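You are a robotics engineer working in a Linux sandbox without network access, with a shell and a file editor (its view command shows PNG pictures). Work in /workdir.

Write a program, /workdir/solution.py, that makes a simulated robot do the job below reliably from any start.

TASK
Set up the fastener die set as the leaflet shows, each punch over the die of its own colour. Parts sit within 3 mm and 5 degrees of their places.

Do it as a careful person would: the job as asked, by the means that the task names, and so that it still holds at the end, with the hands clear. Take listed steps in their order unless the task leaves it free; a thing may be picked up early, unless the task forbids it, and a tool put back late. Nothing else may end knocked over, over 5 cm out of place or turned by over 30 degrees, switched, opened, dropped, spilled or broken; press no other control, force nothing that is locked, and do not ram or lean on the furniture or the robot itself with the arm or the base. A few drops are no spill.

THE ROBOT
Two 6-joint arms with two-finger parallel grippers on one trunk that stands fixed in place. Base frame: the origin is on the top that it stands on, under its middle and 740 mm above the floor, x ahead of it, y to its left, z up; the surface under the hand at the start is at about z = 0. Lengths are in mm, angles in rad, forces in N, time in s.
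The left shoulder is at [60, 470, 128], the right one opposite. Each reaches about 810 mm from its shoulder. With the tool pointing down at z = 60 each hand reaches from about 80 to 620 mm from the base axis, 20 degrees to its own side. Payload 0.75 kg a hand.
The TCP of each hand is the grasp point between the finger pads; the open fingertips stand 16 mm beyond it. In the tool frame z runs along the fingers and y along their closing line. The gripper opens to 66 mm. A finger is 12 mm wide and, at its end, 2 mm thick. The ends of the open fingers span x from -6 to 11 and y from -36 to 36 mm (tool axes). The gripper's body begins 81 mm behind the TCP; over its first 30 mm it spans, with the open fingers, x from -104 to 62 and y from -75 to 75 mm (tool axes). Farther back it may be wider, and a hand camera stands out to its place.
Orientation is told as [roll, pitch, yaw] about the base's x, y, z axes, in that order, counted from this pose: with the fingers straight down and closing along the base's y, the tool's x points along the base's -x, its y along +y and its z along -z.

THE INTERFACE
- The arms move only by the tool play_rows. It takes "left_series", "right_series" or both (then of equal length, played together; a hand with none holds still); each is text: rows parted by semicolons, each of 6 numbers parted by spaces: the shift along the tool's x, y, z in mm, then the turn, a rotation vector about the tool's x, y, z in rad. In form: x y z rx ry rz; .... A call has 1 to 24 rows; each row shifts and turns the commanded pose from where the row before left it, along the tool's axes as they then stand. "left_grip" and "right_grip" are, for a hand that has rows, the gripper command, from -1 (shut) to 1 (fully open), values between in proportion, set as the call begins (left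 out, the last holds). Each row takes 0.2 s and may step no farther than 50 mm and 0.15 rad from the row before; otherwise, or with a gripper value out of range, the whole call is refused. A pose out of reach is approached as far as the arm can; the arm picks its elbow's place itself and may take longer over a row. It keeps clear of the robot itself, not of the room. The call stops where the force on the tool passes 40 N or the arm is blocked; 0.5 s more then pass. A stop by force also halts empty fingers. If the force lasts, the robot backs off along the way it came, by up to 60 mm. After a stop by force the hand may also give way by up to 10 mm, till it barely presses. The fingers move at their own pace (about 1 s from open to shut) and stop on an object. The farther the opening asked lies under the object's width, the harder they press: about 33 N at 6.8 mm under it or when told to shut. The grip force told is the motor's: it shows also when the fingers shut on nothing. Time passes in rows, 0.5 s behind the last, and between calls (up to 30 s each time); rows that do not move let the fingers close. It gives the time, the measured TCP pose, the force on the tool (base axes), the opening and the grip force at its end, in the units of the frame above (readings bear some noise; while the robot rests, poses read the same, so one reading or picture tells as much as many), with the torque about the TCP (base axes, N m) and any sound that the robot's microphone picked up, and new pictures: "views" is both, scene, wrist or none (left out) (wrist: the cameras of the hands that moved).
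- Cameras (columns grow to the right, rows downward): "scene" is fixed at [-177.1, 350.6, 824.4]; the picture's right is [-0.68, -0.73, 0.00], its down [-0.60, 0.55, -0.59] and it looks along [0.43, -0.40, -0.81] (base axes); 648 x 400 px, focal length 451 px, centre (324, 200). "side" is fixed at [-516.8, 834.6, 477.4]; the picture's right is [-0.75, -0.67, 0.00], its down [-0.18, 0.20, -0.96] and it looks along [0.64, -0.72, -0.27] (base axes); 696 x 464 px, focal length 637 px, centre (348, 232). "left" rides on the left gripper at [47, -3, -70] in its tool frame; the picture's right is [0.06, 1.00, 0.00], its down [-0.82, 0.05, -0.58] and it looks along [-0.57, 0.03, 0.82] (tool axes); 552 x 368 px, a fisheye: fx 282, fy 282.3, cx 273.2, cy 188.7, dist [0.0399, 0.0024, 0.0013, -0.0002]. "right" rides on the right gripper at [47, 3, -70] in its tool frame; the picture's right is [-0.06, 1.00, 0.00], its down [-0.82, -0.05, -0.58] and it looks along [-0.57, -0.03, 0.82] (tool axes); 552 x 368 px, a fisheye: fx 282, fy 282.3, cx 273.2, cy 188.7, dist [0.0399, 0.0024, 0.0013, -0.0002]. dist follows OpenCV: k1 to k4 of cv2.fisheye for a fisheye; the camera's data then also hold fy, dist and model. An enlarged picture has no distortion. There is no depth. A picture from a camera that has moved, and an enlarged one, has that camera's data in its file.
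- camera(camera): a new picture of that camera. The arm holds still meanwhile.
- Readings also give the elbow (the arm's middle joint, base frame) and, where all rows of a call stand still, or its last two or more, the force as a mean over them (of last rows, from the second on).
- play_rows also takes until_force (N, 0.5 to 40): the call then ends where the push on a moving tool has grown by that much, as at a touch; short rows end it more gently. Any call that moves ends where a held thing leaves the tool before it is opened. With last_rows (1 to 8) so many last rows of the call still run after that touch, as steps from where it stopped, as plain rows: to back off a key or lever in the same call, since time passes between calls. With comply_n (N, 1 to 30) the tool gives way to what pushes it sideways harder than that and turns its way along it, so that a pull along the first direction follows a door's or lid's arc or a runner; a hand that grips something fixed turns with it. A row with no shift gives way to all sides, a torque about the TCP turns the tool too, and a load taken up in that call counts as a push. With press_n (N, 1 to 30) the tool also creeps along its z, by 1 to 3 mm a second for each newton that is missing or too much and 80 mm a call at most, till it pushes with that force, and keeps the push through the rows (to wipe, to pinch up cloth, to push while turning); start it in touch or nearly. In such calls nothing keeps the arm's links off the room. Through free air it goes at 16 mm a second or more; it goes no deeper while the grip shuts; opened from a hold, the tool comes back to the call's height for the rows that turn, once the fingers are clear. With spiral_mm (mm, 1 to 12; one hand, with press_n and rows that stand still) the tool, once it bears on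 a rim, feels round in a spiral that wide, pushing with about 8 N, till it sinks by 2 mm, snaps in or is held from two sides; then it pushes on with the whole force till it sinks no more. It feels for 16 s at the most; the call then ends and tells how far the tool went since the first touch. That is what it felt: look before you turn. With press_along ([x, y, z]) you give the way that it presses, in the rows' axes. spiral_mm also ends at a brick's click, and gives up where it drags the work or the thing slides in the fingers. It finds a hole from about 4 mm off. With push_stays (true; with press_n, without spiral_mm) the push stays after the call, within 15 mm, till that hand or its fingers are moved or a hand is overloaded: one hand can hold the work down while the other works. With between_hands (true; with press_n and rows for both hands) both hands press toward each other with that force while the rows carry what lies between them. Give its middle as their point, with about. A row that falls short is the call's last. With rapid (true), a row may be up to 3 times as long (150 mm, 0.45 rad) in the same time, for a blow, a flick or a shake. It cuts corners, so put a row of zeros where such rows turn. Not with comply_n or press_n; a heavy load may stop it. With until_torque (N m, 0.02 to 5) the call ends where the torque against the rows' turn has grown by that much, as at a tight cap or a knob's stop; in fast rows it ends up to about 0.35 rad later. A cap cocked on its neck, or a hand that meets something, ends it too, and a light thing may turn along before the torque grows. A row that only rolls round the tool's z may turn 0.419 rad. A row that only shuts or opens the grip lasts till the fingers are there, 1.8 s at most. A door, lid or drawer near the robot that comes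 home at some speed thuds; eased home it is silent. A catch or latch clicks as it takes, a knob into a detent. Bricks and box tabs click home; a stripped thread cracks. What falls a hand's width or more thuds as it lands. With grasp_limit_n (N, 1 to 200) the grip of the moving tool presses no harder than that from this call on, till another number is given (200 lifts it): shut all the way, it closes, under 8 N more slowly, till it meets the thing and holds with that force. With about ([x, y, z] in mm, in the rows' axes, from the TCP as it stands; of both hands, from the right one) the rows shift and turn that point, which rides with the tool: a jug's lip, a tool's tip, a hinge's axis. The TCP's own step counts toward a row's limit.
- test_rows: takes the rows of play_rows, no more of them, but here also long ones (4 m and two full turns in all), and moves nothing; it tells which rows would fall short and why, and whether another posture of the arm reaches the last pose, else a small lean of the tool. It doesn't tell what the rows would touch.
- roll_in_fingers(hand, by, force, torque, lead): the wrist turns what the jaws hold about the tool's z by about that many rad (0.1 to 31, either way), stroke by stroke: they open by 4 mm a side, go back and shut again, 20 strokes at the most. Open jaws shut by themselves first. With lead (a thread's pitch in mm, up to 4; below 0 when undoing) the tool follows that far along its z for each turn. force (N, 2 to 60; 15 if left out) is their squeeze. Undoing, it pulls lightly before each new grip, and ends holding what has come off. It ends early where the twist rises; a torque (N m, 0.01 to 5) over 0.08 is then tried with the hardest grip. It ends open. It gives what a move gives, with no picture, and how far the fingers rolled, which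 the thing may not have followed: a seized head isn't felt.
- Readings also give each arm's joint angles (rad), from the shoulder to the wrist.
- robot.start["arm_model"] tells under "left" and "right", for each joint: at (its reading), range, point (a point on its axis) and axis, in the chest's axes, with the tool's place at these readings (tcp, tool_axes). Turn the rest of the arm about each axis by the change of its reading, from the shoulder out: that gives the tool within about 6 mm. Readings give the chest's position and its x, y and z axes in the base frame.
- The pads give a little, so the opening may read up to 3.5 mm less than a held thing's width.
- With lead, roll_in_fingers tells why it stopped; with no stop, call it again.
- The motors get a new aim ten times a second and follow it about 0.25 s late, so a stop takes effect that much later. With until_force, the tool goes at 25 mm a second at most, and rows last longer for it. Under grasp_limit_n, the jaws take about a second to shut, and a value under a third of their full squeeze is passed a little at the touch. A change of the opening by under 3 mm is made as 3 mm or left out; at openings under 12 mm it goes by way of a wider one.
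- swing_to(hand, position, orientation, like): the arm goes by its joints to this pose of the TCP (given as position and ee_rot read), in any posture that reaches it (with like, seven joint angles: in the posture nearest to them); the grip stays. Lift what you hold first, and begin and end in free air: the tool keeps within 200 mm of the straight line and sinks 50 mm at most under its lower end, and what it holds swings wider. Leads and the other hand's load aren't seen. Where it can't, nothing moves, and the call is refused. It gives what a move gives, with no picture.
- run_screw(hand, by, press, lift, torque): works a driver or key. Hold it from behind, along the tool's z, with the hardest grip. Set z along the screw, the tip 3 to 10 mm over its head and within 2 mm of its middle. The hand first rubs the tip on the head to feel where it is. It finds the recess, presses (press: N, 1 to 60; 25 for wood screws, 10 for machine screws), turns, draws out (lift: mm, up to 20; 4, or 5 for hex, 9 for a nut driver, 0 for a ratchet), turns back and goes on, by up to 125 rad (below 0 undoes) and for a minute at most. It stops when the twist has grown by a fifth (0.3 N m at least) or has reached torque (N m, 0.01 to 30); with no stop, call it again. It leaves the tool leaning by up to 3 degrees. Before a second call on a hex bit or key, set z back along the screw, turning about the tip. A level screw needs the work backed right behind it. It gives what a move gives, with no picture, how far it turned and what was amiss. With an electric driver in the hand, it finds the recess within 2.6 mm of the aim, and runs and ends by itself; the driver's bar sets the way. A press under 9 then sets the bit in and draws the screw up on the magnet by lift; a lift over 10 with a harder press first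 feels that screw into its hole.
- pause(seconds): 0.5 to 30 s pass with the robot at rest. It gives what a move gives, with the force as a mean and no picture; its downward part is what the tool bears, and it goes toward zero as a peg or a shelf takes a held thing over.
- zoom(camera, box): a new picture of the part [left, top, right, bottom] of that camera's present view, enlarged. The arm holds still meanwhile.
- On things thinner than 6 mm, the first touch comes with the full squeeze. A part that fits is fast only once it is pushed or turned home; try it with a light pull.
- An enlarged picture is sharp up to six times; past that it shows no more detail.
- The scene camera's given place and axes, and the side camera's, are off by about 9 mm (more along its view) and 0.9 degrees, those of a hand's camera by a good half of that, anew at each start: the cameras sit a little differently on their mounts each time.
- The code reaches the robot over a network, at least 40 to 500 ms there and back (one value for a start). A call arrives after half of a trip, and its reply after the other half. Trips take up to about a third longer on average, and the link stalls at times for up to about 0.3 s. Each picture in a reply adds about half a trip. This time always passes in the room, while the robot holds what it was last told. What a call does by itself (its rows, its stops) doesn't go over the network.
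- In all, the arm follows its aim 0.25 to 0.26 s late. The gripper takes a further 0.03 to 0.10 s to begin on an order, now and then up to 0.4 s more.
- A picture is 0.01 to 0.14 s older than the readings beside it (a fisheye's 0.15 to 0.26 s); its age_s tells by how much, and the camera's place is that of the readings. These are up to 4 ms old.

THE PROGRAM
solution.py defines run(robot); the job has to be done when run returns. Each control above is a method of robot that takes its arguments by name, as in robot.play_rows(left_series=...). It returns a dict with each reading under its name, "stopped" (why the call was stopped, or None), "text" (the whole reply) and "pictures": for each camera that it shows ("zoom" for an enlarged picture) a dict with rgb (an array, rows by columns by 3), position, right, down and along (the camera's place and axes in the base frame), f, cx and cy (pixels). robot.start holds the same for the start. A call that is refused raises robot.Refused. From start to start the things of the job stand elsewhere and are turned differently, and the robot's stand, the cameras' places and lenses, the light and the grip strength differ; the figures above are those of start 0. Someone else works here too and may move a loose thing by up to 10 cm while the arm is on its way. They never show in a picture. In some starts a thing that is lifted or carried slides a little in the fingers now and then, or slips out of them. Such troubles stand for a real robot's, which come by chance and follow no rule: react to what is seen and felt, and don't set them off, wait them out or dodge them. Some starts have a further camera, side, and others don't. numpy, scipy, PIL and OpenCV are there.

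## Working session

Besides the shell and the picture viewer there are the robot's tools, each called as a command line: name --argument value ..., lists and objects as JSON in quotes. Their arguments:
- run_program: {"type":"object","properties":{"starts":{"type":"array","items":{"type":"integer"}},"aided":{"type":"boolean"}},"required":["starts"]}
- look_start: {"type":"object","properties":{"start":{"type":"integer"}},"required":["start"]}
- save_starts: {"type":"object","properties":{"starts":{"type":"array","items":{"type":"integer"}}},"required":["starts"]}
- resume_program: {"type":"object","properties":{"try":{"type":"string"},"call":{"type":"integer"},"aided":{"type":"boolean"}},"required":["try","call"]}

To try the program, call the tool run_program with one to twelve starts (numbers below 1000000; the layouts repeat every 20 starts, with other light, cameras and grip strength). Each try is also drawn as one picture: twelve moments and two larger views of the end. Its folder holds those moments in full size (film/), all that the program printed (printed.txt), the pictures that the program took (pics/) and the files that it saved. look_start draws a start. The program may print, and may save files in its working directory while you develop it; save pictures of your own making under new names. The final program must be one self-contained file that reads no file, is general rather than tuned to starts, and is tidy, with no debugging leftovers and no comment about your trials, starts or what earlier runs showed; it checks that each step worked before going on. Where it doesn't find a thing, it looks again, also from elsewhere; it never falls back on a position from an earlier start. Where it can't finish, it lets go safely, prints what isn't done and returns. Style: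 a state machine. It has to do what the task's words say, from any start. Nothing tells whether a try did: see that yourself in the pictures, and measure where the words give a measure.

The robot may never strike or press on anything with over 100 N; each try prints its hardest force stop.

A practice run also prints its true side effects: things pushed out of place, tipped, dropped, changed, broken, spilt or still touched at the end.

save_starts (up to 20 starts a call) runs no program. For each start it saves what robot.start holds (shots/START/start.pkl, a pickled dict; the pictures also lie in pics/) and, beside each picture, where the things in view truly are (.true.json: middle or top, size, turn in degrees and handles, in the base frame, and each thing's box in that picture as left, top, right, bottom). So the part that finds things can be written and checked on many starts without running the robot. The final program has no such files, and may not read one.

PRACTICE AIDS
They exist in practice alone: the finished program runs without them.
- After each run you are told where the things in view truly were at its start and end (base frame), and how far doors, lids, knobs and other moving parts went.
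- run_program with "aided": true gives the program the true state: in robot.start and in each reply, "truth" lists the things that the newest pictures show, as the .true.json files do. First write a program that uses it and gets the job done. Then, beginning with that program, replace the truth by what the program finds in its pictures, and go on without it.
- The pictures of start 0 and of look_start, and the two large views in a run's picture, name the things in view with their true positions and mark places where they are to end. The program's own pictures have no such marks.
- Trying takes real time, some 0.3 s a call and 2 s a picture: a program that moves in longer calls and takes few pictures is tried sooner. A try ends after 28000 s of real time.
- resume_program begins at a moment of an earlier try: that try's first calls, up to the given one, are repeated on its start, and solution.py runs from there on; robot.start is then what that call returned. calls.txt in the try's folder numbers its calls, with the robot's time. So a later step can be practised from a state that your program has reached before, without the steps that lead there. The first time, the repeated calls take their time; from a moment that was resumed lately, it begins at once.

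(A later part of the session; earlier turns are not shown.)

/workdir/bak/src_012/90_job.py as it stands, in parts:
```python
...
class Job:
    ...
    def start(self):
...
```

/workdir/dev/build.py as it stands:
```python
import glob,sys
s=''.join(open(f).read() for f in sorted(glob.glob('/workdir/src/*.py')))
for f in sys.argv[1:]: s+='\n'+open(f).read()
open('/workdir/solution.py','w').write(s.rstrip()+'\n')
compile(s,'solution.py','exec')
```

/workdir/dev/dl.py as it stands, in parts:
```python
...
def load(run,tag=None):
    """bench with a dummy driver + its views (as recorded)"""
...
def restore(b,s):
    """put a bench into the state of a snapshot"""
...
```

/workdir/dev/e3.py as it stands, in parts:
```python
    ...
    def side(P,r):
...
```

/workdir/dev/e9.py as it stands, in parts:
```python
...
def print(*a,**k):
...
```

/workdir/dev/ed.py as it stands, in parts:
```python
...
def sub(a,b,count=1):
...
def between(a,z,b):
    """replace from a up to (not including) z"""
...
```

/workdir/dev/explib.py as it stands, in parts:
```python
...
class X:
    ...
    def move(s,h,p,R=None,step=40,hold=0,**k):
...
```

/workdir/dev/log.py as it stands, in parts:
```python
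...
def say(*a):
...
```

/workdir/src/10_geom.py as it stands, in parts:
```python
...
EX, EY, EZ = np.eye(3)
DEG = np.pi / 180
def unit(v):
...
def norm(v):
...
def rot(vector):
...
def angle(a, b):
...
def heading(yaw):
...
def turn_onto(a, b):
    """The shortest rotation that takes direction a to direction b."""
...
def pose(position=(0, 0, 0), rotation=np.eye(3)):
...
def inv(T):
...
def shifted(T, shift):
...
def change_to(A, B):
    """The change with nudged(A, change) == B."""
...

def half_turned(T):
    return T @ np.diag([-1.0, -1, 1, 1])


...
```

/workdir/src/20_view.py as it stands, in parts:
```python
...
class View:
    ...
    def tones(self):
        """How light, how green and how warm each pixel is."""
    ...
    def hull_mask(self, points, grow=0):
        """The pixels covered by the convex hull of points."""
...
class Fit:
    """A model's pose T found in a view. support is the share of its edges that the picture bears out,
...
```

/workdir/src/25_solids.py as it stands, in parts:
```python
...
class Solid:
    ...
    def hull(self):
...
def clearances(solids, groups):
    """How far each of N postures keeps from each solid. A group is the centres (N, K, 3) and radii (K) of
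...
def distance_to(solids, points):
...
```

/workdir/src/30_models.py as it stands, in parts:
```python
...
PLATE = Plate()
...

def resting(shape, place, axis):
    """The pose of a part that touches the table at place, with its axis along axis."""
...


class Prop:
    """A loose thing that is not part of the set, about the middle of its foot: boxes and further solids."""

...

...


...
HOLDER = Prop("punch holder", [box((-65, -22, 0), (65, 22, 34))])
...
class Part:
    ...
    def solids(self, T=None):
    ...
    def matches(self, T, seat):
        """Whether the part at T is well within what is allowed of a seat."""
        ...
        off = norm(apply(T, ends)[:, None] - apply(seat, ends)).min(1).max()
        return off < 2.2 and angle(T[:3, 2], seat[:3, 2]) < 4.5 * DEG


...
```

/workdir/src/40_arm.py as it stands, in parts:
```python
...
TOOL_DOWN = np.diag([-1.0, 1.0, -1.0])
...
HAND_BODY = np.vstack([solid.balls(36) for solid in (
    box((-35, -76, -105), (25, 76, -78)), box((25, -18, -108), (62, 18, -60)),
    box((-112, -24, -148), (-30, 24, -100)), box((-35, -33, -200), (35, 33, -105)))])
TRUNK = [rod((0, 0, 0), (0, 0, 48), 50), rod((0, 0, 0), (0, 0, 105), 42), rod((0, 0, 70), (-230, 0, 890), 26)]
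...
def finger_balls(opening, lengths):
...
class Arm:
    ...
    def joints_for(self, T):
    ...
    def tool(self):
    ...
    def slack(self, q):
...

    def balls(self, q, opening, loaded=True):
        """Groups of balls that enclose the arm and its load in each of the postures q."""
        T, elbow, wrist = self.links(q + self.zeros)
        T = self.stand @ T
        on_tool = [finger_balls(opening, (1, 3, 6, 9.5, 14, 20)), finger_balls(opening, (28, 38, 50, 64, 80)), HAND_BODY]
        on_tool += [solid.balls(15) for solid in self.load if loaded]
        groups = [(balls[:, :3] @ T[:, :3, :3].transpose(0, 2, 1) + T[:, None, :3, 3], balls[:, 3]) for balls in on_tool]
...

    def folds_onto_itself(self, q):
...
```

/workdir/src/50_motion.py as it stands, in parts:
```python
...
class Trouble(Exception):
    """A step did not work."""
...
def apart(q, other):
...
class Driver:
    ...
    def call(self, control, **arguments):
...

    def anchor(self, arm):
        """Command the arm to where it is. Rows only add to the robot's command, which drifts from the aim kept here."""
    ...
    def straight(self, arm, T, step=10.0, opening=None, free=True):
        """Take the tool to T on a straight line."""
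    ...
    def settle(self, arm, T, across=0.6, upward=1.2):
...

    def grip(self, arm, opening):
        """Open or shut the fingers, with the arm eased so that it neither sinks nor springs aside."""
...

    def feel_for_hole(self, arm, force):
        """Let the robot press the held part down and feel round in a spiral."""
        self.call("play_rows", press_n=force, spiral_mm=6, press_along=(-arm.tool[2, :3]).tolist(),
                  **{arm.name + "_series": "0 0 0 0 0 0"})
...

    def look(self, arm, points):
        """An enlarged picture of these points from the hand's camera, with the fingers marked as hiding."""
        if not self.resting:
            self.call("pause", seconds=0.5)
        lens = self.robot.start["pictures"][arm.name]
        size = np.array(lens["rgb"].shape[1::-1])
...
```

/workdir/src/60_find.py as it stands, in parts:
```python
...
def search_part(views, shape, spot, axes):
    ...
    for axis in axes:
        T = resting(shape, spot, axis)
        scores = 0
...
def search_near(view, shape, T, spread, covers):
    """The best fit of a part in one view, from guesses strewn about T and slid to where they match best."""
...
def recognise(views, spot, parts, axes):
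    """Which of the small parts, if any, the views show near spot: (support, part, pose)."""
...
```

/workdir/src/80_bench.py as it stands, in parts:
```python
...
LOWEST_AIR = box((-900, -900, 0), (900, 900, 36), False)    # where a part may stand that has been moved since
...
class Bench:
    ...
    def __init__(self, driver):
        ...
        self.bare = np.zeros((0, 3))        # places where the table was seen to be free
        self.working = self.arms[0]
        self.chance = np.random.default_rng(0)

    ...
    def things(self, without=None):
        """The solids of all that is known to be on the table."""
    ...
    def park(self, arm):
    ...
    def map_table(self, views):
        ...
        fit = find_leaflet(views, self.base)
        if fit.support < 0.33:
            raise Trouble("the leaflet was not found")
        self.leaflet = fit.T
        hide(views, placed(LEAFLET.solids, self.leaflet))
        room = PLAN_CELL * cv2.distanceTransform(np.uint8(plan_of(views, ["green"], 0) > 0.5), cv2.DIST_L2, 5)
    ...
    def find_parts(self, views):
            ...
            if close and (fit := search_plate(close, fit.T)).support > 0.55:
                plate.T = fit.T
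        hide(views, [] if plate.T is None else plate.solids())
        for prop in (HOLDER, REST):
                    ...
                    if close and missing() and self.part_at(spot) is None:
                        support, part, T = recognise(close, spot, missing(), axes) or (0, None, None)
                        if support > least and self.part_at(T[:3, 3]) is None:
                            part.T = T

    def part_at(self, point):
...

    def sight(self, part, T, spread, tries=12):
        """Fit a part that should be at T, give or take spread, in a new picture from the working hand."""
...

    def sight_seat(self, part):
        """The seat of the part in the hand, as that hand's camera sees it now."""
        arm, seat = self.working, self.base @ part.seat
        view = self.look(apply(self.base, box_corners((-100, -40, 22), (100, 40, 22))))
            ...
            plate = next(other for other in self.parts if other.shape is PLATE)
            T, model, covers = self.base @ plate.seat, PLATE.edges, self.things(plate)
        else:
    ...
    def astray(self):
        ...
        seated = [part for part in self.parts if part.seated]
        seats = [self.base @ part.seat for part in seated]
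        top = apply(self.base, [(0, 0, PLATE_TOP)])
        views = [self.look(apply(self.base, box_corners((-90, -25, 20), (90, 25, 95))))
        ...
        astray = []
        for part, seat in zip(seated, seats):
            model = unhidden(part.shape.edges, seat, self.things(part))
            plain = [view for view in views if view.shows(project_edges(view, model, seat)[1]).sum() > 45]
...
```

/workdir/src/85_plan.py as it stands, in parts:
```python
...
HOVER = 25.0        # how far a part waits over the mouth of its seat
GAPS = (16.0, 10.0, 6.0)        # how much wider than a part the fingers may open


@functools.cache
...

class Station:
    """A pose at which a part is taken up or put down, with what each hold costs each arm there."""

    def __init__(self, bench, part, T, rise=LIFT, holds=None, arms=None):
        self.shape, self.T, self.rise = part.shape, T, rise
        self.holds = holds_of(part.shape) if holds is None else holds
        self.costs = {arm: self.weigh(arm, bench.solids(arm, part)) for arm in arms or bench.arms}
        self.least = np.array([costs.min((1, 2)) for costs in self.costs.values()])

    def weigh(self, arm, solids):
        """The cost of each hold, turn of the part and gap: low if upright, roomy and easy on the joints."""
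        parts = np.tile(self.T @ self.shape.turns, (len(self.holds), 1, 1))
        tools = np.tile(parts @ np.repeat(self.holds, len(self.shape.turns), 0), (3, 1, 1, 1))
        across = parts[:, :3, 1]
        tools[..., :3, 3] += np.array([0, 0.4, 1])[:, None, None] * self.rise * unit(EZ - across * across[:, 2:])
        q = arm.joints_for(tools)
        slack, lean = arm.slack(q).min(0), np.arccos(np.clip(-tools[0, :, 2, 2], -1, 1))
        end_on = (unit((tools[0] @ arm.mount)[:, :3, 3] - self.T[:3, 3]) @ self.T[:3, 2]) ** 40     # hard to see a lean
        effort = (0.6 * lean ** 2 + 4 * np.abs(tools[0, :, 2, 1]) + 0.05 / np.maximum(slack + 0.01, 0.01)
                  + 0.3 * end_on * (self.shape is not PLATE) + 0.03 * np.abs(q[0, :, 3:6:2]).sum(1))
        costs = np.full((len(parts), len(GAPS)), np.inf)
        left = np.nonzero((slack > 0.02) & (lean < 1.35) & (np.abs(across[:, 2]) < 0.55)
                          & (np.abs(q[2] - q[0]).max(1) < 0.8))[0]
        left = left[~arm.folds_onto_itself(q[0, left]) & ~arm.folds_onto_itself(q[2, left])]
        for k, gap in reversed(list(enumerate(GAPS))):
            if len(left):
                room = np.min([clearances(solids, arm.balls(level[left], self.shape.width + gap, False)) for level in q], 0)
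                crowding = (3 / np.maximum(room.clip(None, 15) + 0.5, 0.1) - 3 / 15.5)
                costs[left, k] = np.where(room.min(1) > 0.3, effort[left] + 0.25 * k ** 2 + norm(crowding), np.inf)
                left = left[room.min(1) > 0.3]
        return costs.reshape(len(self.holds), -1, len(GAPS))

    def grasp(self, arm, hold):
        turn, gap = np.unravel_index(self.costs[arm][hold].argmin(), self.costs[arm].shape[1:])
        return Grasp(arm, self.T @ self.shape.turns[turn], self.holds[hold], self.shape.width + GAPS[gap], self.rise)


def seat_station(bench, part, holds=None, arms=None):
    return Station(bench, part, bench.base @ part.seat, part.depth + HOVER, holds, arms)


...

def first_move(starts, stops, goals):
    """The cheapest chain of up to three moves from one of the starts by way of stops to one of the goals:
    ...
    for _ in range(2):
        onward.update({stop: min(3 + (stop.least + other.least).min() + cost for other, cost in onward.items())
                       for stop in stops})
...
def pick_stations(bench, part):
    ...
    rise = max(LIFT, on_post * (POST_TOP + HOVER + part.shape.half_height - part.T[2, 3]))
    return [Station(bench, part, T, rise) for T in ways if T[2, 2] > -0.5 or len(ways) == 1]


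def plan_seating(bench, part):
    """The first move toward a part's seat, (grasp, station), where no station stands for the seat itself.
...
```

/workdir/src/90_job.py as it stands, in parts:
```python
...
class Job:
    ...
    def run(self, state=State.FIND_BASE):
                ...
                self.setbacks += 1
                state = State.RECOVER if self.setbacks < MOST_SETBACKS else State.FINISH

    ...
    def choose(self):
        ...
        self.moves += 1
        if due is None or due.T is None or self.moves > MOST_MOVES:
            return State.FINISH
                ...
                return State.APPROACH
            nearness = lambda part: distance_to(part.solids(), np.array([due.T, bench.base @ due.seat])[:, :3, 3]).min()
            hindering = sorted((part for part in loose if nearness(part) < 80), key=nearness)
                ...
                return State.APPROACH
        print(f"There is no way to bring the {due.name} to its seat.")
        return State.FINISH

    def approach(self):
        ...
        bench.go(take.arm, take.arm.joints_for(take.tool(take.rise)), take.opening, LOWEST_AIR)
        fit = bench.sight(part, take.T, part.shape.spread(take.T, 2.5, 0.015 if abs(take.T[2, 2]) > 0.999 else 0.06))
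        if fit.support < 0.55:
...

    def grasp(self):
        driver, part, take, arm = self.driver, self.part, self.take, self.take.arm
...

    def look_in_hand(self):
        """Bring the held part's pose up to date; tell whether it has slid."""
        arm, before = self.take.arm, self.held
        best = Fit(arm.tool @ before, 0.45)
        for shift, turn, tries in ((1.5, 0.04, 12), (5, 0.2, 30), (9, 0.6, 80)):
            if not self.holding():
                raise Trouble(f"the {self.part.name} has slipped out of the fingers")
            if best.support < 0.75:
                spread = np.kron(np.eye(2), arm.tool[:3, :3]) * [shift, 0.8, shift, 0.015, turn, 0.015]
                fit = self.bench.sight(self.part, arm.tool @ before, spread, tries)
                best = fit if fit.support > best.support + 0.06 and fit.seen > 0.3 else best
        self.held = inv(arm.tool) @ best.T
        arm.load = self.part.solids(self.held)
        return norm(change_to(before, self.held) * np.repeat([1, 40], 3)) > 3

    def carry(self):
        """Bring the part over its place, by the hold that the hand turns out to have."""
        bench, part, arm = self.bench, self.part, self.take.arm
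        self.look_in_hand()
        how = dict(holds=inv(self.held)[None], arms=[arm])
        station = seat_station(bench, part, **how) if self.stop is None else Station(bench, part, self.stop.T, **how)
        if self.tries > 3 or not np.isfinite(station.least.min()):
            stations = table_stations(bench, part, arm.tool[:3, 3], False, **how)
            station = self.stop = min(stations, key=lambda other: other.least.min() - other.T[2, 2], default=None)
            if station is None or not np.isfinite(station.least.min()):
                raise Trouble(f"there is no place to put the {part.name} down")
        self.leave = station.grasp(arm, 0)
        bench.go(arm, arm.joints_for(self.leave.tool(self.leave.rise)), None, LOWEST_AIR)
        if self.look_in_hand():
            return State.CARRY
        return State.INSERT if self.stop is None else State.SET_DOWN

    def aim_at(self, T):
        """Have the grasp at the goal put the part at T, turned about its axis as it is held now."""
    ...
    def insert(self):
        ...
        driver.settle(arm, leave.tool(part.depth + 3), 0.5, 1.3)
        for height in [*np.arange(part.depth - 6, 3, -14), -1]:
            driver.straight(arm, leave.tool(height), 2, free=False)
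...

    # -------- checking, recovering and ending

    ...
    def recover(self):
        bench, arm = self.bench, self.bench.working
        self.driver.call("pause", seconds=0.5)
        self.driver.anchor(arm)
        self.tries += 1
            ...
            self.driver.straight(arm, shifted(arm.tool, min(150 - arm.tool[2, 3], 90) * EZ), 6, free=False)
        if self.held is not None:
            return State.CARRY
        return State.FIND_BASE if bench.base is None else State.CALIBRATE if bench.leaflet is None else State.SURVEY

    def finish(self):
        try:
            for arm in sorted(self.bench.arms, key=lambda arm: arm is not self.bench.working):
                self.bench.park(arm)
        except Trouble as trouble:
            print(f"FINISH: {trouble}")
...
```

```bash
cd /workdir && cat > tmp/e1.py <<'EOF'
exec(open('dev/ed.py').read())
between('''    def sight(self, part, T, spread, tries=12):''','''    def sight_seat''','''    def sight(self, part, T, spreads):
        """Fit a part that should be at T in new pictures from the working hand. The spreads about T are searched
        in turn until a fit is borne out well."""
        best = Fit(T)
        for spread in spreads:
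            if best.support < 0.78:
                view = self.look(self.outline(part, T, 5 + 1.5 * norm(spread.T).max()))
                fit = search_near(view, part.shape, T, spread, self.things(part))
                if fit.support > best.support + 0.08 and fit.seen > 0.25:
                    best = fit
        return best

    def sight_resting(self, part, T):
        """The pose of a part that should rest at about T, or None if it is not there."""
        upright = abs(T[2, 2]) > 0.999
        fit = self.sight(part, T, [part.shape.spread(T, 2, 0.015 if upright else 0.06), part.shape.spread(T, 5, 0.15)])
        return fit.T if fit.support > (0.55 if upright else 0.47) else None

''')
sub('''        if fit.support < 0.33:
            raise Trouble("the leaflet was not found")
        self.leaflet = fit.T
''','''        if fit.support > 0.33:
            self.leaflet = fit.T
        if self.leaflet is None:
            raise Trouble("the leaflet was not found")
''')
sub('''                        support, part, T = recognise(close, spot, missing(), axes) or (0, None, None)
                        if support > least and self.part_at(T[:3, 3]) is None:
                            part.T = T
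''','''                        nearest_first = sorted(missing(), key=lambda part: norm(self.seat_of(part)[:3, 3] - spot))
                        support, part, T = recognise(close, spot, nearest_first, axes) or (0, None, None)
                        if support > least and self.part_at(T[:3, 3]) is None:
                            self.note(part, T)

    def seat_of(self, part):
        return self.base @ part.seat

    def note(self, part, T):
        part.T, part.seated = T, part.matches(T, self.seat_of(part))
''')
sub('''                plate.T = fit.T
''','''                self.note(plate, fit.T)
''')
sub('self.working, self.base @ part.seat','self.working, self.seat_of(part)')
sub('self.base @ plate.seat, PLATE','self.seat_of(plate), PLATE')
sub('''        seats = [self.base @ part.seat for part in seated]
''','')
sub('''        for part, seat in zip(seated, seats):
''','''        for part in seated:
            seat = self.seat_of(part)
''')
sub('bench.base @ due.seat','bench.seat_of(due)')
sub('return off < 2.2 and angle(T[:3, 2], seat[:3, 2]) < 4.5 * DEG','''lean = angle(T[:3, 2], seat[:3, 2])
        return off < 2.2 and (lean < 4.5 * DEG or self.shape.reversible and lean > 175.5 * DEG)''')

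# ---- planner
between('''class Station:''','''    def grasp(self, arm, hold):''','''class Station:
    """A pose at which a part is taken up or put down, with what each hold costs each arm there. If the part is
    in the working hand already, at the pose held, only that hold counts and less room to spare will do."""

    def __init__(self, bench, part, T, held=None, rise=LIFT, care=1.0):
        self.shape, self.T, self.rise, self.care = part.shape, T, rise, care
        self.holds, arms = (holds_of(part.shape), bench.arms) if held is None else (inv(held)[None], [bench.working])
        self.costs = {arm: self.weigh(arm, bench.solids(arm, part), held is None) for arm in arms}
        self.least = np.array([costs.min((1, 2)) for costs in self.costs.values()])

    def effort(self, arm, tools, q):
        """Low where the hand is upright, its camera sees the part aslant and the joints are far from their ends.
        A nearly straight elbow or wrist makes fine moves unsteady."""
        lean = np.arccos(np.clip(-tools[:, 2, 2], -1, 1))
        aslant = np.arccos(np.abs(unit((tools @ arm.mount)[:, :3, 3] - self.T[:3, 3]) @ self.T[:3, 2]).clip(0, 1))
        unsteady = 3 * np.maximum(1.2 - q[0, :, 2], 0) + np.maximum(0.6 - q[0, :, 4], 0)
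        unclear = np.maximum(aslant - 0.9, 0) + 0.3 * np.exp(-20 * aslant ** 2) * (self.shape is not PLATE)
        return np.where(lean < 1.35, 0.6 * lean ** 2, np.inf) + 4 * np.abs(tools[:, 2, 1]) + self.care * (unsteady + unclear) + (
            0.05 / np.maximum(arm.slack(q).min(0) + 0.01, 0.01) + 0.03 * np.abs(q[0, :, 3:6:2]).sum(1))

    def weigh(self, arm, solids, spare):
        """The cost of each hold, turn of the part and gap."""
        parts = np.tile(self.T @ self.shape.turns, (len(self.holds), 1, 1))
        tools = np.tile(parts @ np.repeat(self.holds, len(self.shape.turns), 0), (3, 1, 1, 1))
        across = parts[:, :3, 1]
        tools[..., :3, 3] += np.array([0, 0.4, 1])[:, None, None] * self.rise * unit(EZ - across * across[:, 2:])
        q = arm.joints_for(tools)
        effort = self.effort(arm, tools[0], q)
        costs = np.full((len(parts), len(GAPS)), np.inf)
        left = np.nonzero((arm.slack(q).min(0) > 0.05 * spare) & np.isfinite(effort) & (np.abs(across[:, 2]) < 0.55)
                          & (np.abs(q[2] - q[0]).max(1) < 0.8))[0]
        left = left[~arm.folds_onto_itself(q[0, left]) & ~arm.folds_onto_itself(q[2, left])]
        for k, gap in reversed(list(enumerate(GAPS))):
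            if len(left):
                room = np.min([clearances(solids, arm.balls(level[left], self.shape.width + gap, False, 6 * spare - 2))
                               for level in q], 0) + (0 if spare else 1)
                crowding = (3 / np.maximum(room.clip(None, 15) + 0.5, 0.1) - 3 / 15.5)
                costs[left, k] = np.where(room.min(1) > 0.3, effort[left] + 0.25 * k ** 2 + norm(crowding), np.inf)
                left = left[room.min(1) > 0.3]
        return costs.reshape(len(self.holds), -1, len(GAPS))

''')
between('''def seat_station(''','''def first_move''','''def seat_station(bench, part, held=None):
    return Station(bench, part, bench.seat_of(part), held, part.depth + HOVER, 4.0)


def free_places(bench, part, near, arms):
    """A few free places on the table that one of the arms reaches, spread out from a point."""
    places = bench.bare[distance_to(bench.things(part) + TRUNK, bench.bare) > (110 if part.shape is PLATE else 55)]
    reach = np.array([norm(places - arm.shoulder * [1, 1, 0]) for arm in arms])
    order = np.argsort(norm(places - near) + reach.max(0))
    chosen = []
    for place in places[order[((reach > 230) & (reach < 560)).any(0)[order]]]:
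        if len(chosen) < 6 and all(norm(place - other) > 90 for other in chosen):
            chosen.append(place)
    return chosen


def table_stations(bench, part, places, lying, held=None):
    """Stations where the part stands at these places, and if need be also lies there."""
    if part.shape is PLATE:
        poses = [pose(place + 7 * EZ, rot(yaw * DEG * EZ)) for place in places for yaw in (0, 45, 90, 135)]
    else:
        axes = [EZ] + [heading(yaw * DEG) for yaw in range(0, 360, 60) if lying]
        poses = [resting(part.shape, pose(place, turn_onto(EZ, axis))) for place in places for axis in axes]
    return [Station(bench, part, T, held) for T in poses]


def refuge(bench, part, held):
    """A station on the table for the part in the hand, or None: standing, lying, or else leaning as it is held."""
    places = free_places(bench, part, bench.working.tool[:3, 3], [bench.working])
    stations = table_stations(bench, part, places, True, held)
    for place, yaw in itertools.product(places, range(0, 360, 60)):
        T = pose(place + 19 * EZ, rot(yaw * DEG * EZ) @ TOOL_DOWN) @ held
        stations.append(Station(bench, part, max(T, resting(part.shape, T), key=lambda T: T[2, 3]), held))
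    liking = lambda up: 3 * (up > 0.99) - 9 * (0.15 < abs(up) < 0.99)
    return min((station for station in stations if np.isfinite(station.least.min())),
               key=lambda station: station.least.min() - liking(station.T[2, 2]), default=None)


''')
between('''def resting(''','''class Prop''','''def resting(shape, T):
    """The pose T of a part, raised or lowered until the part touches the table."""
    return shifted(T, -min(solid.moved(T).hull()[:, 2].min() for solid in shape.solids) * EZ)


''')
sub('T = resting(shape, spot, axis)','T = resting(shape, pose(spot, turn_onto(EZ, axis)))')
sub('Station(bench, part, T, rise) for T in ways','Station(bench, part, T, rise=rise) for T in ways')
between('''def plan_seating(''',None,'''def stops_for(bench, part, starts):
    places = free_places(bench, part, bench.base[:3, 3], bench.arms)
    return table_stations(bench, part, places, max(start.T[2, 2] for start in starts) < 0.9)


def plan_seating(bench, part):
    """The first move toward a part's seat, (grasp, station), where no station stands for the seat itself.
    The part goes by way of the table if it had better be turned over or change hands."""
    starts, seat = pick_stations(bench, part), seat_station(bench, part)
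    cost, grasp, end = first_move(starts, [], [seat])
    if cost > STOP_COST + seat.least.min() + min(start.least.min() for start in starts):
        cost, grasp, end = first_move(starts, stops_for(bench, part, starts), [seat])
    return grasp, None if end is seat else end


def plan_clearing(bench, part):
    """A move that takes a part out of the way, to a place from where it is easy to seat."""
    starts, seat = pick_stations(bench, part), seat_station(bench, part)
    moves = [(first_move(starts, [], [stop]), min((stop.least + seat.least).min(), 9)) for stop in stops_for(bench, part, starts)]
    return min(moves, key=lambda move: move[0][0] + move[1])[0][1:] if moves else (None, None)


''')
sub('min(3 + (stop.least','min(STOP_COST + (stop.least')
sub('''the fingers may open
''','''the fingers may open
STOP_COST = 3.0     # of putting a part down on the way, to take it up anew
''')
sub('''    def balls(self, q, opening, loaded=True):
        """Groups of balls that enclose the arm and its load in each of the postures q."""''','''    def balls(self, q, opening, loaded=True, margin=0.0):
        """Groups of balls that enclose the arm and its load in each of the postures q, the hand's body with a margin."""''')
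sub('''finger_balls(opening, (28, 38, 50, 64, 80)), HAND_BODY]
        on_tool += [''','''finger_balls(opening, (28, 38, 50, 64, 80))]
        on_tool += [HAND_BODY + [0, 0, 0, margin]] + [''')

# ---- driver
sub('''    def grip(self, arm, opening):''','''    def sink(self, arm, T):
        """Go down to T in touch with something, leaning against what keeps the tool off to the side.
        Tell how far above T it has stopped."""
        lean = np.zeros(3)
        for _ in range(4):
            self.straight(arm, shifted(T, lean), 2, free=False)
            miss = change_to(T, arm.tool)[:3]
            if miss[2] < 2.5:
                break
            lean = np.clip(lean - 0.8 * miss, -2, 2) * [1, 1, 0]
        return miss[2]

    def grip(self, arm, opening):''')
sub('''    def look(self, arm, points):''','''    def touch_down(self, arm):
        """Lower the hand until it or its load rests on something."""
        row = " ".join(f"{v:.3f}" for v in np.r_[-arm.tool[2, :3] * (arm.tool[2, 3] - 17) / 24, 0, 0, 0])
        self.call("play_rows", until_force=15, **{arm.name + "_series": "; ".join([row] * 24)})
        arm.aim = arm.q

    def look(self, arm, points):''')
sub('''    def feel_for_hole(self, arm, force):''','''    def feel_for_hole(self, arm):''')
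sub('press_n=force','press_n=6')

# ---- job
between('''        fit = bench.sight(part, take.T''','''    def grasp(self):''','''        T = bench.sight_resting(part, take.T)
        if T is None:
            raise Trouble(f"the {part.name} is not where it was")
        moved = differs(take.T, T, 5)
        part.T = take.T = T
        return State.CHOOSE if moved else State.GRASP

''')
sub('''def half_turned(T):''','''def differs(A, B, by):
    """Whether points around two poses lie more than so many millimetres apart."""
    return norm(change_to(A, B) * np.repeat([1, 30], 3)) > by


def half_turned(T):''')
between('''    def look_in_hand(self):''','''    def aim_at''','''    def look_in_hand(self):
        """Bring the held part's pose up to date; tell whether it has slid."""
        arm, before = self.take.arm, self.held
        spreads = [np.kron(np.eye(2), arm.tool[:3, :3]) * [shift, 0.8, shift, 0.015, turn, 0.015]
                   for shift, turn in ((1.2, 0.04), (5, 0.25), (8, 0.7)) if self.holding()]
        fit = self.bench.sight(self.part, arm.tool @ before, spreads)
        if not self.holding():
            raise Trouble(f"the {self.part.name} has slipped out of the fingers")
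        if fit.support > 0.52:
            self.held = inv(arm.tool) @ fit.T
            arm.load = self.part.solids(self.held)
        return differs(before, self.held, 3)

    def carry(self):
        """Bring the part over its place, by the hold that the hand turns out to have."""
        bench, part, arm = self.bench, self.part, self.take.arm
        self.look_in_hand()
        station = seat_station(bench, part, self.held) if self.stop is None else Station(bench, part, self.stop.T, self.held)
        if self.tries > 3 or self.setbacks > MOST_SETBACKS or not np.isfinite(station.least.min()):
            station = self.stop = refuge(bench, part, self.held)
            if station is None:
                raise Trouble(f"there is no place to put the {part.name} down")
        self.leave = station.grasp(arm, 0)
        bench.go(arm, arm.joints_for(self.leave.tool(self.leave.rise)), None, LOWEST_AIR)
        if self.look_in_hand() and self.tries < 5:
            self.tries += 0.5
            return State.CARRY
        return State.INSERT if self.stop is None else State.SET_DOWN

''')
between('''        for height in [*np.arange(part.depth - 6, 3, -14), -1]:''','''    # -------- checking''','''        pressed = False
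        for height in [*np.arange(part.depth - 5.5, 3, -14), -1]:
            short = driver.sink(arm, leave.tool(height))
            pressed |= arm.force[2] > 13
            if short > 3.5 and self.tries >= 2:
                driver.feel_for_hole(arm)
                short, pressed = driver.sink(arm, leave.tool(height)), True
            if short > 3.5:
                raise Trouble(f"the {part.name} did not slide into its seat")
        if pressed and self.look_in_hand():
            raise Trouble(f"the {part.name} was pushed aside in the fingers")
        return State.RELEASE

    def set_down(self):
        driver, leave, arm = self.driver, self.leave, self.take.arm
        self.aim_at(self.stop.T)
        driver.straight(arm, leave.tool(6), 7)
        driver.settle(arm, leave.tool(5), 1.2, 1.5)
        if driver.sink(arm, leave.tool(-1)) > 4.5 + 2 * self.tries:
            raise Trouble(f"the {self.part.name} did not get down to the table")
        return State.RELEASE

    def release(self):
        part, leave, arm = self.part, self.leave, self.take.arm
        self.held, arm.load = None, []
        self.driver.grip(arm, leave.opening)
        self.driver.straight(arm, leave.tool(leave.rise), 6)
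        T = self.bench.sight_resting(part, leave.T)
        if T is None:
            raise Trouble(f"the {part.name} did not stay where it was put")
        part.T, part.seated = T, self.stop is None and part.matches(T, leave.T)
        self.part = None
        return State.CHOOSE

''')
sub('if self.setbacks < MOST_SETBACKS else','if self.setbacks < MOST_SETBACKS + 4 * self.holding() else')
sub('or self.moves > MOST_MOVES:','or self.moves > MOST_MOVES or self.setbacks >= MOST_SETBACKS:')
sub('''        try:
            for arm in sorted(self.bench.arms, key=lambda arm: arm is not self.bench.working):
                self.bench.park(arm)''','''        try:
            if self.held is not None:
                self.driver.touch_down(self.take.arm)
                self.driver.grip(self.take.arm, self.take.opening)
                self.held, self.take.arm.load = None, []
                self.driver.straight(self.take.arm, shifted(self.take.arm.tool, LIFT * EZ), 6)
            for arm in sorted(self.bench.arms, key=lambda arm: arm is not self.bench.working):
                self.bench.park(arm)''')
EOF
python tmp/e1.py; grep -n "_wrap(Bench,'sight'" dev/e9.py; cat tmp/t.py
```

```text
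19:_wrap(Bench,'sight',lambda r,s,part,T,*a,**k:say('  sight',part.name,'v%d'%(len(VIEWS)-1),'sup %.2f seen %.2f'%(r.support,r.seen),_d(change_to(T,r.T))))
exec(open('dev/dl.py').read())
def setup(r):
    b,V,E=loadcal(r,'survey'); b.map_table(V); tr=rtruth(r); pl=find_plate(V).T; off=pl[:3,3]-[t for t in tr if t['name']=='punch plate'][0]['centre']; off[2]=0
    sp=[t for t in tr if t['name']=='die spring']
    for p in b.parts:
        t=sp.pop() if p.shape is SPRING else [t for t in tr if t['name']==p.name][0]
        p.T=pl if p.shape is PLATE else pose(off+t['centre'],rot(t['yaw']*DEG*EZ)@rot(t['tilt']*DEG*EX))
    for pr in HOLDER,REST:
        t=[t for t in tr if t['name']==pr.name][0]; b.wood[pr]=pose((off+t['centre'])*[1,1,0],rot(t['yaw']*DEG*EZ))
    return b
for r in sys.argv[1:]:
    b=setup('runs/'+r); o=[]; t0=time.time()
    for p in b.parts:
        for k in range(4):
            h=[x for x in b.parts if not x.seated and x is not p and WORK_ZONE.moved(b.base).distance(x.T[:3,3])<4]
            x=h[0] if h else p; g,e=(plan_clearing if h else plan_seating)(b,x)
            if g is None: o.append(x.name+' NONE'); p.T=b.base@p.seat; break
            c=(min(s.least.min() for s in pick_stations(b,x)),(e or seat_station(b,x)).least.min())
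            o.append('%s%s:%s%d/%d(%.1f,%.1f)%s'%(x.name[:2],x.name.split()[1][:2],g.arm.name[0].upper(),np.degrees(np.arctan2(-g.hold[0,2],-g.hold[2,2])).round(),g.opening-x.shape.width,*c,'' if e is None else '>%d,%d,%d'%tuple(e.T[:3,3])))
            x.T=b.base@x.seat if e is None else e.T
            if e is None: break
        p.seated=True
    print(r[-3:],*o,round(time.time()-t0))
```

```bash
cd /workdir && cat > tmp/e1.py <<'EOF'
exec(open('dev/ed.py').read())
sub('''        if not self.resting:
            self.call("pause", seconds=0.5)
        lens =''','''        self.rest()
        lens =''')
sub('''    def anchor(self, arm):''','''    def rest(self):
        if not self.resting:
            self.call("pause", seconds=0.5)

    def anchor(self, arm):''')
sub('''        self.driver.call("pause", seconds=0.5)
''','''        self.driver.rest()
''')
between('''        arm, before = self.take.arm, self.held
        spreads''','''        if fit.support > 0.52''','''        arm, before = self.take.arm, self.held
        self.driver.rest()
        if not self.holding():
            raise Trouble(f"the {self.part.name} has slipped out of the fingers")
        spreads = [np.kron(np.eye(2), arm.tool[:3, :3]) * [shift, 0.8, shift, 0.015, turn, 0.015]
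                   for shift, turn in ((1.2, 0.04), (5, 0.25), (8, 0.7))]
        fit = self.bench.sight(self.part, arm.tool @ before, spreads)
''')
sub('''self.tries < 5:
            self.tries += 0.5''','''self.tries < 6:
            self.tries += 1''')
EOF
python tmp/e1.py; (python tmp/t.py 010_start202 010_start203 010_start205 010_start208 > tmp/o1 2>&1 & python tmp/t.py 010_start211 010_start213 010_start215 010_start217 > tmp/o2 2>&1; wait); cat tmp/o1 tmp/o2
```

```text
202 sndi:L10/16(0.4,0.8) eydi:L15/16(0.1,0.8) ridi:R0/16(0.2,0.9) lesp:L-5/16(0.1,0.1) risp:R45/16(0.1,0.2) pupl:R25/16(0.8,0.1) snpu:R5/16(0.3,0.7) eypu:R-70/6(1.8,0.8) ripu:R-15/16(0.3,0.8) 18
203 sndi:R0/16(0.1,0.9) eydi:R0/16(0.1,1.0) ridi:R0/16(0.2,1.0) lesp:R0/16(0.1,0.2) risp:R45/16(0.1,0.3) pupl:R0/16(1.0,0.2) snpu:R0/16(0.1,0.9) eypu:R0/16(0.1,0.9) ripu:R0/16(0.1,0.9) 10
205 sndi:R0/16(0.1,0.8) eydi:R0/16(0.1,0.8) ridi:L-20/16(0.5,0.9) lesp:L-5/16(0.1,0.1) risp:R-20/16(0.1,0.1) pupl:R0/16(1.9,0.1) snpu:R0/16(0.1,0.8) eypu:R0/16(0.1,0.8) ripu:R-5/16(0.2,0.8) 10
208 eypu:R0/16(0.1,0.1)>240,-30,19 sndi:L5/16(0.2,0.9) eydi:L0/16(0.1,0.8) ridi:L0/16(0.2,0.8) lesp:L0/16(0.1,0.1) risp:L-15/16(0.1,0.1) pupl:R-5/16(2.4,0.1) snpu:R-35/16(0.7,0.8) eypu:R0/16(0.1,0.8) ripu:R0/16(0.1,0.8) 14
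211 sndi:L10/16(0.1,0.8) eydi:R5/16(0.1,0.8) ridi:L-25/16(0.1,0.9) lesp:L-5/16(0.1,0.1) risp:R-25/16(0.2,0.1) punch plate NONE snpu:R-10/16(0.1,0.9) eyelet punch NONE ripu:R0/16(0.1,0.8) 16
213 sndi:R10/16(0.2,0.8) eydi:L0/16(0.2,0.8) ridi:L-5/16(0.1,0.9) lesp:R-10/16(0.1,0.1) risp:L-20/16(0.1,0.1) pupl:L15/16(1.3,0.1) snpu:L0/16(0.1,0.7) eypu:L-5/16(0.1,0.8) ripu:L0/16(0.1,0.8) 10
215 eypu:L5/16(0.2,0.1)>340,110,19 sndi:L0/16(0.3,0.9) eydi:L0/16(0.2,0.8) ridi:R0/16(0.1,0.8) lesp:L0/16(0.1,0.1) risp:L-5/16(0.2,0.1) pupl:R-10/16(0.2,0.1) snpu:R85/16(0.9,0.7)>20,-110,9 snpu:R45/16(0.7,0.7) eypu:L0/16(0.1,0.8) ripu:R0/16(0.1,0.8) 28
217 sndi:R-5/16(0.1,0.8) eydi:R0/16(0.4,0.9) ridi:R-20/16(0.1,0.9) lesp:L-25/16(0.1,0.1) risp:R0/16(0.1,0.2) pupl:R0/16(0.4,0.1) snpu:R0/16(0.1,0.8) eypu:R0/16(0.1,0.8) ripu:R0/16(0.1,0.8) 10
```

```bash
cd /workdir && cat > tmp/e1.py <<'EOF'
exec(open('dev/ed.py').read())
sub('False, 6 * spare - 2))','False, 0 if spare else -4))')
sub('unclear = np.maximum(aslant - 0.9, 0) +','unclear = 2 * np.maximum(aslant - 0.9, 0) +')
EOF
python tmp/e1.py; (python tmp/t.py 010_start202 010_start215  > tmp/o1 2>&1 & python tmp/t.py 010_start211 > tmp/o2 2>&1; wait); cat tmp/o1 tmp/o2
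```

```text
202 sndi:L10/16(0.4,0.7) eydi:L15/16(0.1,0.8) ridi:R0/16(0.2,0.9) lesp:L-5/16(0.1,0.1) risp:L45/16(0.1,0.2) pupl:R25/16(0.7,0.1) snpu:R5/16(0.3,0.7) eypu:L85/16(1.8,0.7)>-140,10,9 eypu:L45/16(0.7,0.1)>200,30,19 eypu:R0/16(0.1,0.8) ripu:R10/16(0.3,0.8) 26
215 eypu:L5/16(0.1,0.1)>340,110,19 sndi:L0/16(0.3,0.9) eydi:L0/16(0.2,0.8) ridi:R0/16(0.1,0.8) lesp:L0/16(0.1,0.1) risp:L-5/16(0.2,0.1) pupl:R-10/16(0.2,0.1) snpu:R90/16(1.0,0.7)>20,-110,9 snpu:R45/16(0.7,0.7) eypu:L0/16(0.1,0.8) ripu:R0/16(0.1,0.8) 28
211 sndi:L10/16(0.1,0.8) eydi:R-5/16(0.1,0.8) ridi:L-25/16(0.1,0.8) lesp:L-5/16(0.1,0.1) risp:R-25/16(0.2,0.1) punch plate NONE snpu:R-10/16(0.1,0.9) eypu:L-135/16(0.6,0.6)>260,110,9 eypu:L45/16(0.6,0.8) ripu:R0/16(0.1,0.8) 27
```

```bash
cd /workdir && cat > tmp/g.py <<'EOF'
import sys; a_=sys.argv[1:]; sys.argv=sys.argv[:1]
exec(open('tmp/t.py').read())
def report(b,p,T):
    H=holds_of(p.shape)
    for arm in b.arms:
        sol=b.solids(arm,p); parts=np.tile(T@p.shape.turns,(len(H),1,1)); tools=parts@np.repeat(H,len(p.shape.turns),0); q=arm.joints_for(tools)
        ok=np.nonzero((arm.slack(q)>-.1)&(tools[:,2,2]<-.2))[0]
        if not len(ok): continue
        c=clearances(sol,arm.balls(q[ok],p.shape.width+6,False)); o=np.argsort(-np.minimum(c.min(1),100*arm.slack(q[ok])))[:5]
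        for i in o: print(arm.name,ok[i]//2//72,(ok[i]//2%72)*5-180,q[ok[i]],'slack %.2f'%arm.slack(q[ok[i]]),c[i].min().round(1),sol[c[i].argmin()].half,arm.folds_onto_itself(q[ok[i]][None]))
b=setup('runs/010_start211'); p=part(b,'punch plate')
for x in b.parts[:5]: x.T=b.seat_of(x)
print(inv(b.wood[HOLDER])@p.T); report(b,p,p.T)
b,V,E=load('runs/013_start311',[0]); s=[s for s in E['snaps'] if s['part']=='punch plate'][1]; restore(b,s); p=part(b,'punch plate'); print(inv(b.wood[HOLDER])@p.T); report(b,p,p.T)
EOF
python tmp/g.py; grep -A8 "plan punch plate" runs/013_start311/say.txt | cut -c1-120; grep "sight punch plate" runs/013_start311/say.txt
```

```text
[[ -1.    -0.03  -0.   -11.  ]
 [  0.03  -0.99  -0.14  59.  ]
 [  0.    -0.14   0.99   6.41]
 [  0.     0.     0.     1.  ]]
right 4 10 [ 0.52  0.5   1.57 -0.15  1.15 -0.94] slack 0.72 -3.1 [65. 22. 17.] [False]
right 3 -15 [ 0.54  0.53  1.54 -0.22  1.21  2.25] slack 0.70 -3.2 [65. 22. 17.] [False]
right 3 -10 [ 0.51  0.49  1.59 -0.15  1.14  2.19] slack 0.73 -3.2 [65. 22. 17.] [False]
right 3 -5 [ 0.48  0.46  1.63 -0.07  1.08  2.13] slack 0.76 -3.3 [65. 22. 17.] [False]
right 4 5 [ 0.49  0.47  1.61 -0.07  1.09 -1.  ] slack 0.75 -3.3 [65. 22. 17.] [False]
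[[  1.     0.02  -0.    10.85]
 [ -0.02   1.    -0.01 -58.25]
 [  0.     0.01   1.     6.44]
 [  0.     0.     0.     1.  ]]
right 4 0 [ 0.42  0.53  1.52  0.08  1.21 -1.14] slack 0.69 1.6 [2000. 2000.  250.] [False]
right 3 0 [0.41 0.52 1.54 0.08 1.2  1.99] slack 0.70 1.6 [2000. 2000.  250.] [False]
right 3 -5 [ 0.44  0.54  1.5  -0.    1.26  2.05] slack 0.68 1.2 [2000. 2000.  250.] [False]
right 4 -5 [ 0.39  0.51  1.56  0.16  1.16 -1.2 ] slack 0.72 1.2 [2000. 2000.  250.] [False]
right 4 5 [ 0.46  0.55  1.48  0.    1.26 -1.08] slack 0.67 1.2 [2000. 2000.  250.] [False]
467   plan punch plate right beta 0 open 48.0 stop None
467 == APPROACH punch plate t=822 cpu=41
471   sight punch plate v135 sup 0.89 seen 0.76 [-0.3 -0.1  0.2 -0.1  0.1 -0. ]
471 == GRASP punch plate t=831 cpu=41
472   straight z=45.1 [ 2.3 -0.1  1.   0.2 -0.4  0.1] F [0.  0.7 2.7]
480   settle [ 0.4  0.   0.3 -0.1 -0.2 -0.2] F [ 8.4  2.5 -1.7]
481   straight z=21.1 [ 0.7  1.1  0.3  0.2 -0.1  0.2] F [0.7 0.5 3.4]
483   settle [-0.9 -0.1  0.1 -0.4  0.1  0.3] F [ 5.9  3.  -3.7]
485   grip 0 42.7
471   sight punch plate v135 sup 0.89 seen 0.76 [-0.3 -0.1  0.2 -0.1  0.1 -0. ]
488   sight punch plate v136 sup 0.68 seen 0.71 [-0.2  0.8 -0.8 -0.2 -4.   0.2]
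489   sight punch plate v137 sup 0.69 seen 0.71 [-0.2  0.8 -0.8 -0.1 -4.2  0.2]
490   sight punch plate v138 sup 0.71 seen 0.72 [-0.3  0.8 -0.8 -0.1 -3.7  0.2]
493   sight punch plate v139 sup 0.85 seen 0.71 [ 0.  -0.3 -0.2  0.1 -3.1 -0. ]
497   sight punch plate v141 sup 0.90 seen 0.71 [ 0.  -0.2  0.4  0.  -1.3  0. ]
506   sight punch plate v142 sup 0.88 seen 0.77 [ 0.2  0.2 -0.8  0.2 -0.2 -0.1]
```

```bash
cd /workdir && cat > tmp/e1.py <<'EOF'
exec(open('dev/ed.py').read())
sub("for level in q], 0) + (0 if spare else 1)","for level in q], 0) + bench.leeway + (0 if spare else 1)")
sub('''        self.working = self.arms[0]
''','''        self.leeway = 0.0       # by how much the generous model of the hand may overlap things at a station
        self.working = self.arms[0]
''')
sub('''        print(f"There is no way to bring the {due.name} to its seat.")
        return State.FINISH
''','''        print(f"No way was found to bring the {due.name} to its seat.")
        bench.leeway += 1.5
        self.lost_at, due.T = due.T[:3, 3], None
        return State.SURVEY if bench.leeway < 5 else State.FINISH
''')
sub('''        self.part = None
        return State.CHOOSE
''','''        self.part, self.bench.leeway = None, 0.0
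        return State.CHOOSE
''')
EOF
python tmp/e1.py; cat >> dev/e9.py <<'EOF'
_fo=finish_of
def finish_of(views,solids):
    r=_fo(views,solids); t=np.vstack([v.tones[np.any([v.hull_mask(s.hull()) for s in solids],axis=0)&(v.hidden==0)]-v.table_tones for v in views]).mean(0)
    say('  finish',r,len(solids),solids[0].T[:3,3].round(),t); return r
_rc=recognise
def recognise(views,spot,parts,axes):
    r=_rc(views,spot,parts,axes); say('  recog',[v.index for v in views],spot.round(),len(axes),r and (round(r[0],2),r[1].name)); return r
EOF
cat > tmp/sum.sh <<'EOF'
for r in "$@"; do echo "# $r inserts $(grep -c '== INSERT' $r/say.txt) $(tail -2 $r/say.txt | grep -o 'cpu=[0-9]*')"; grep '!!' $r/say.txt | grep -v "is set up" | cut -c1-110 | head -8; done
EOF
python dev/build.py dev/log.py dev/e9.py && python -c "import solution"
```

```text
(no output)
```

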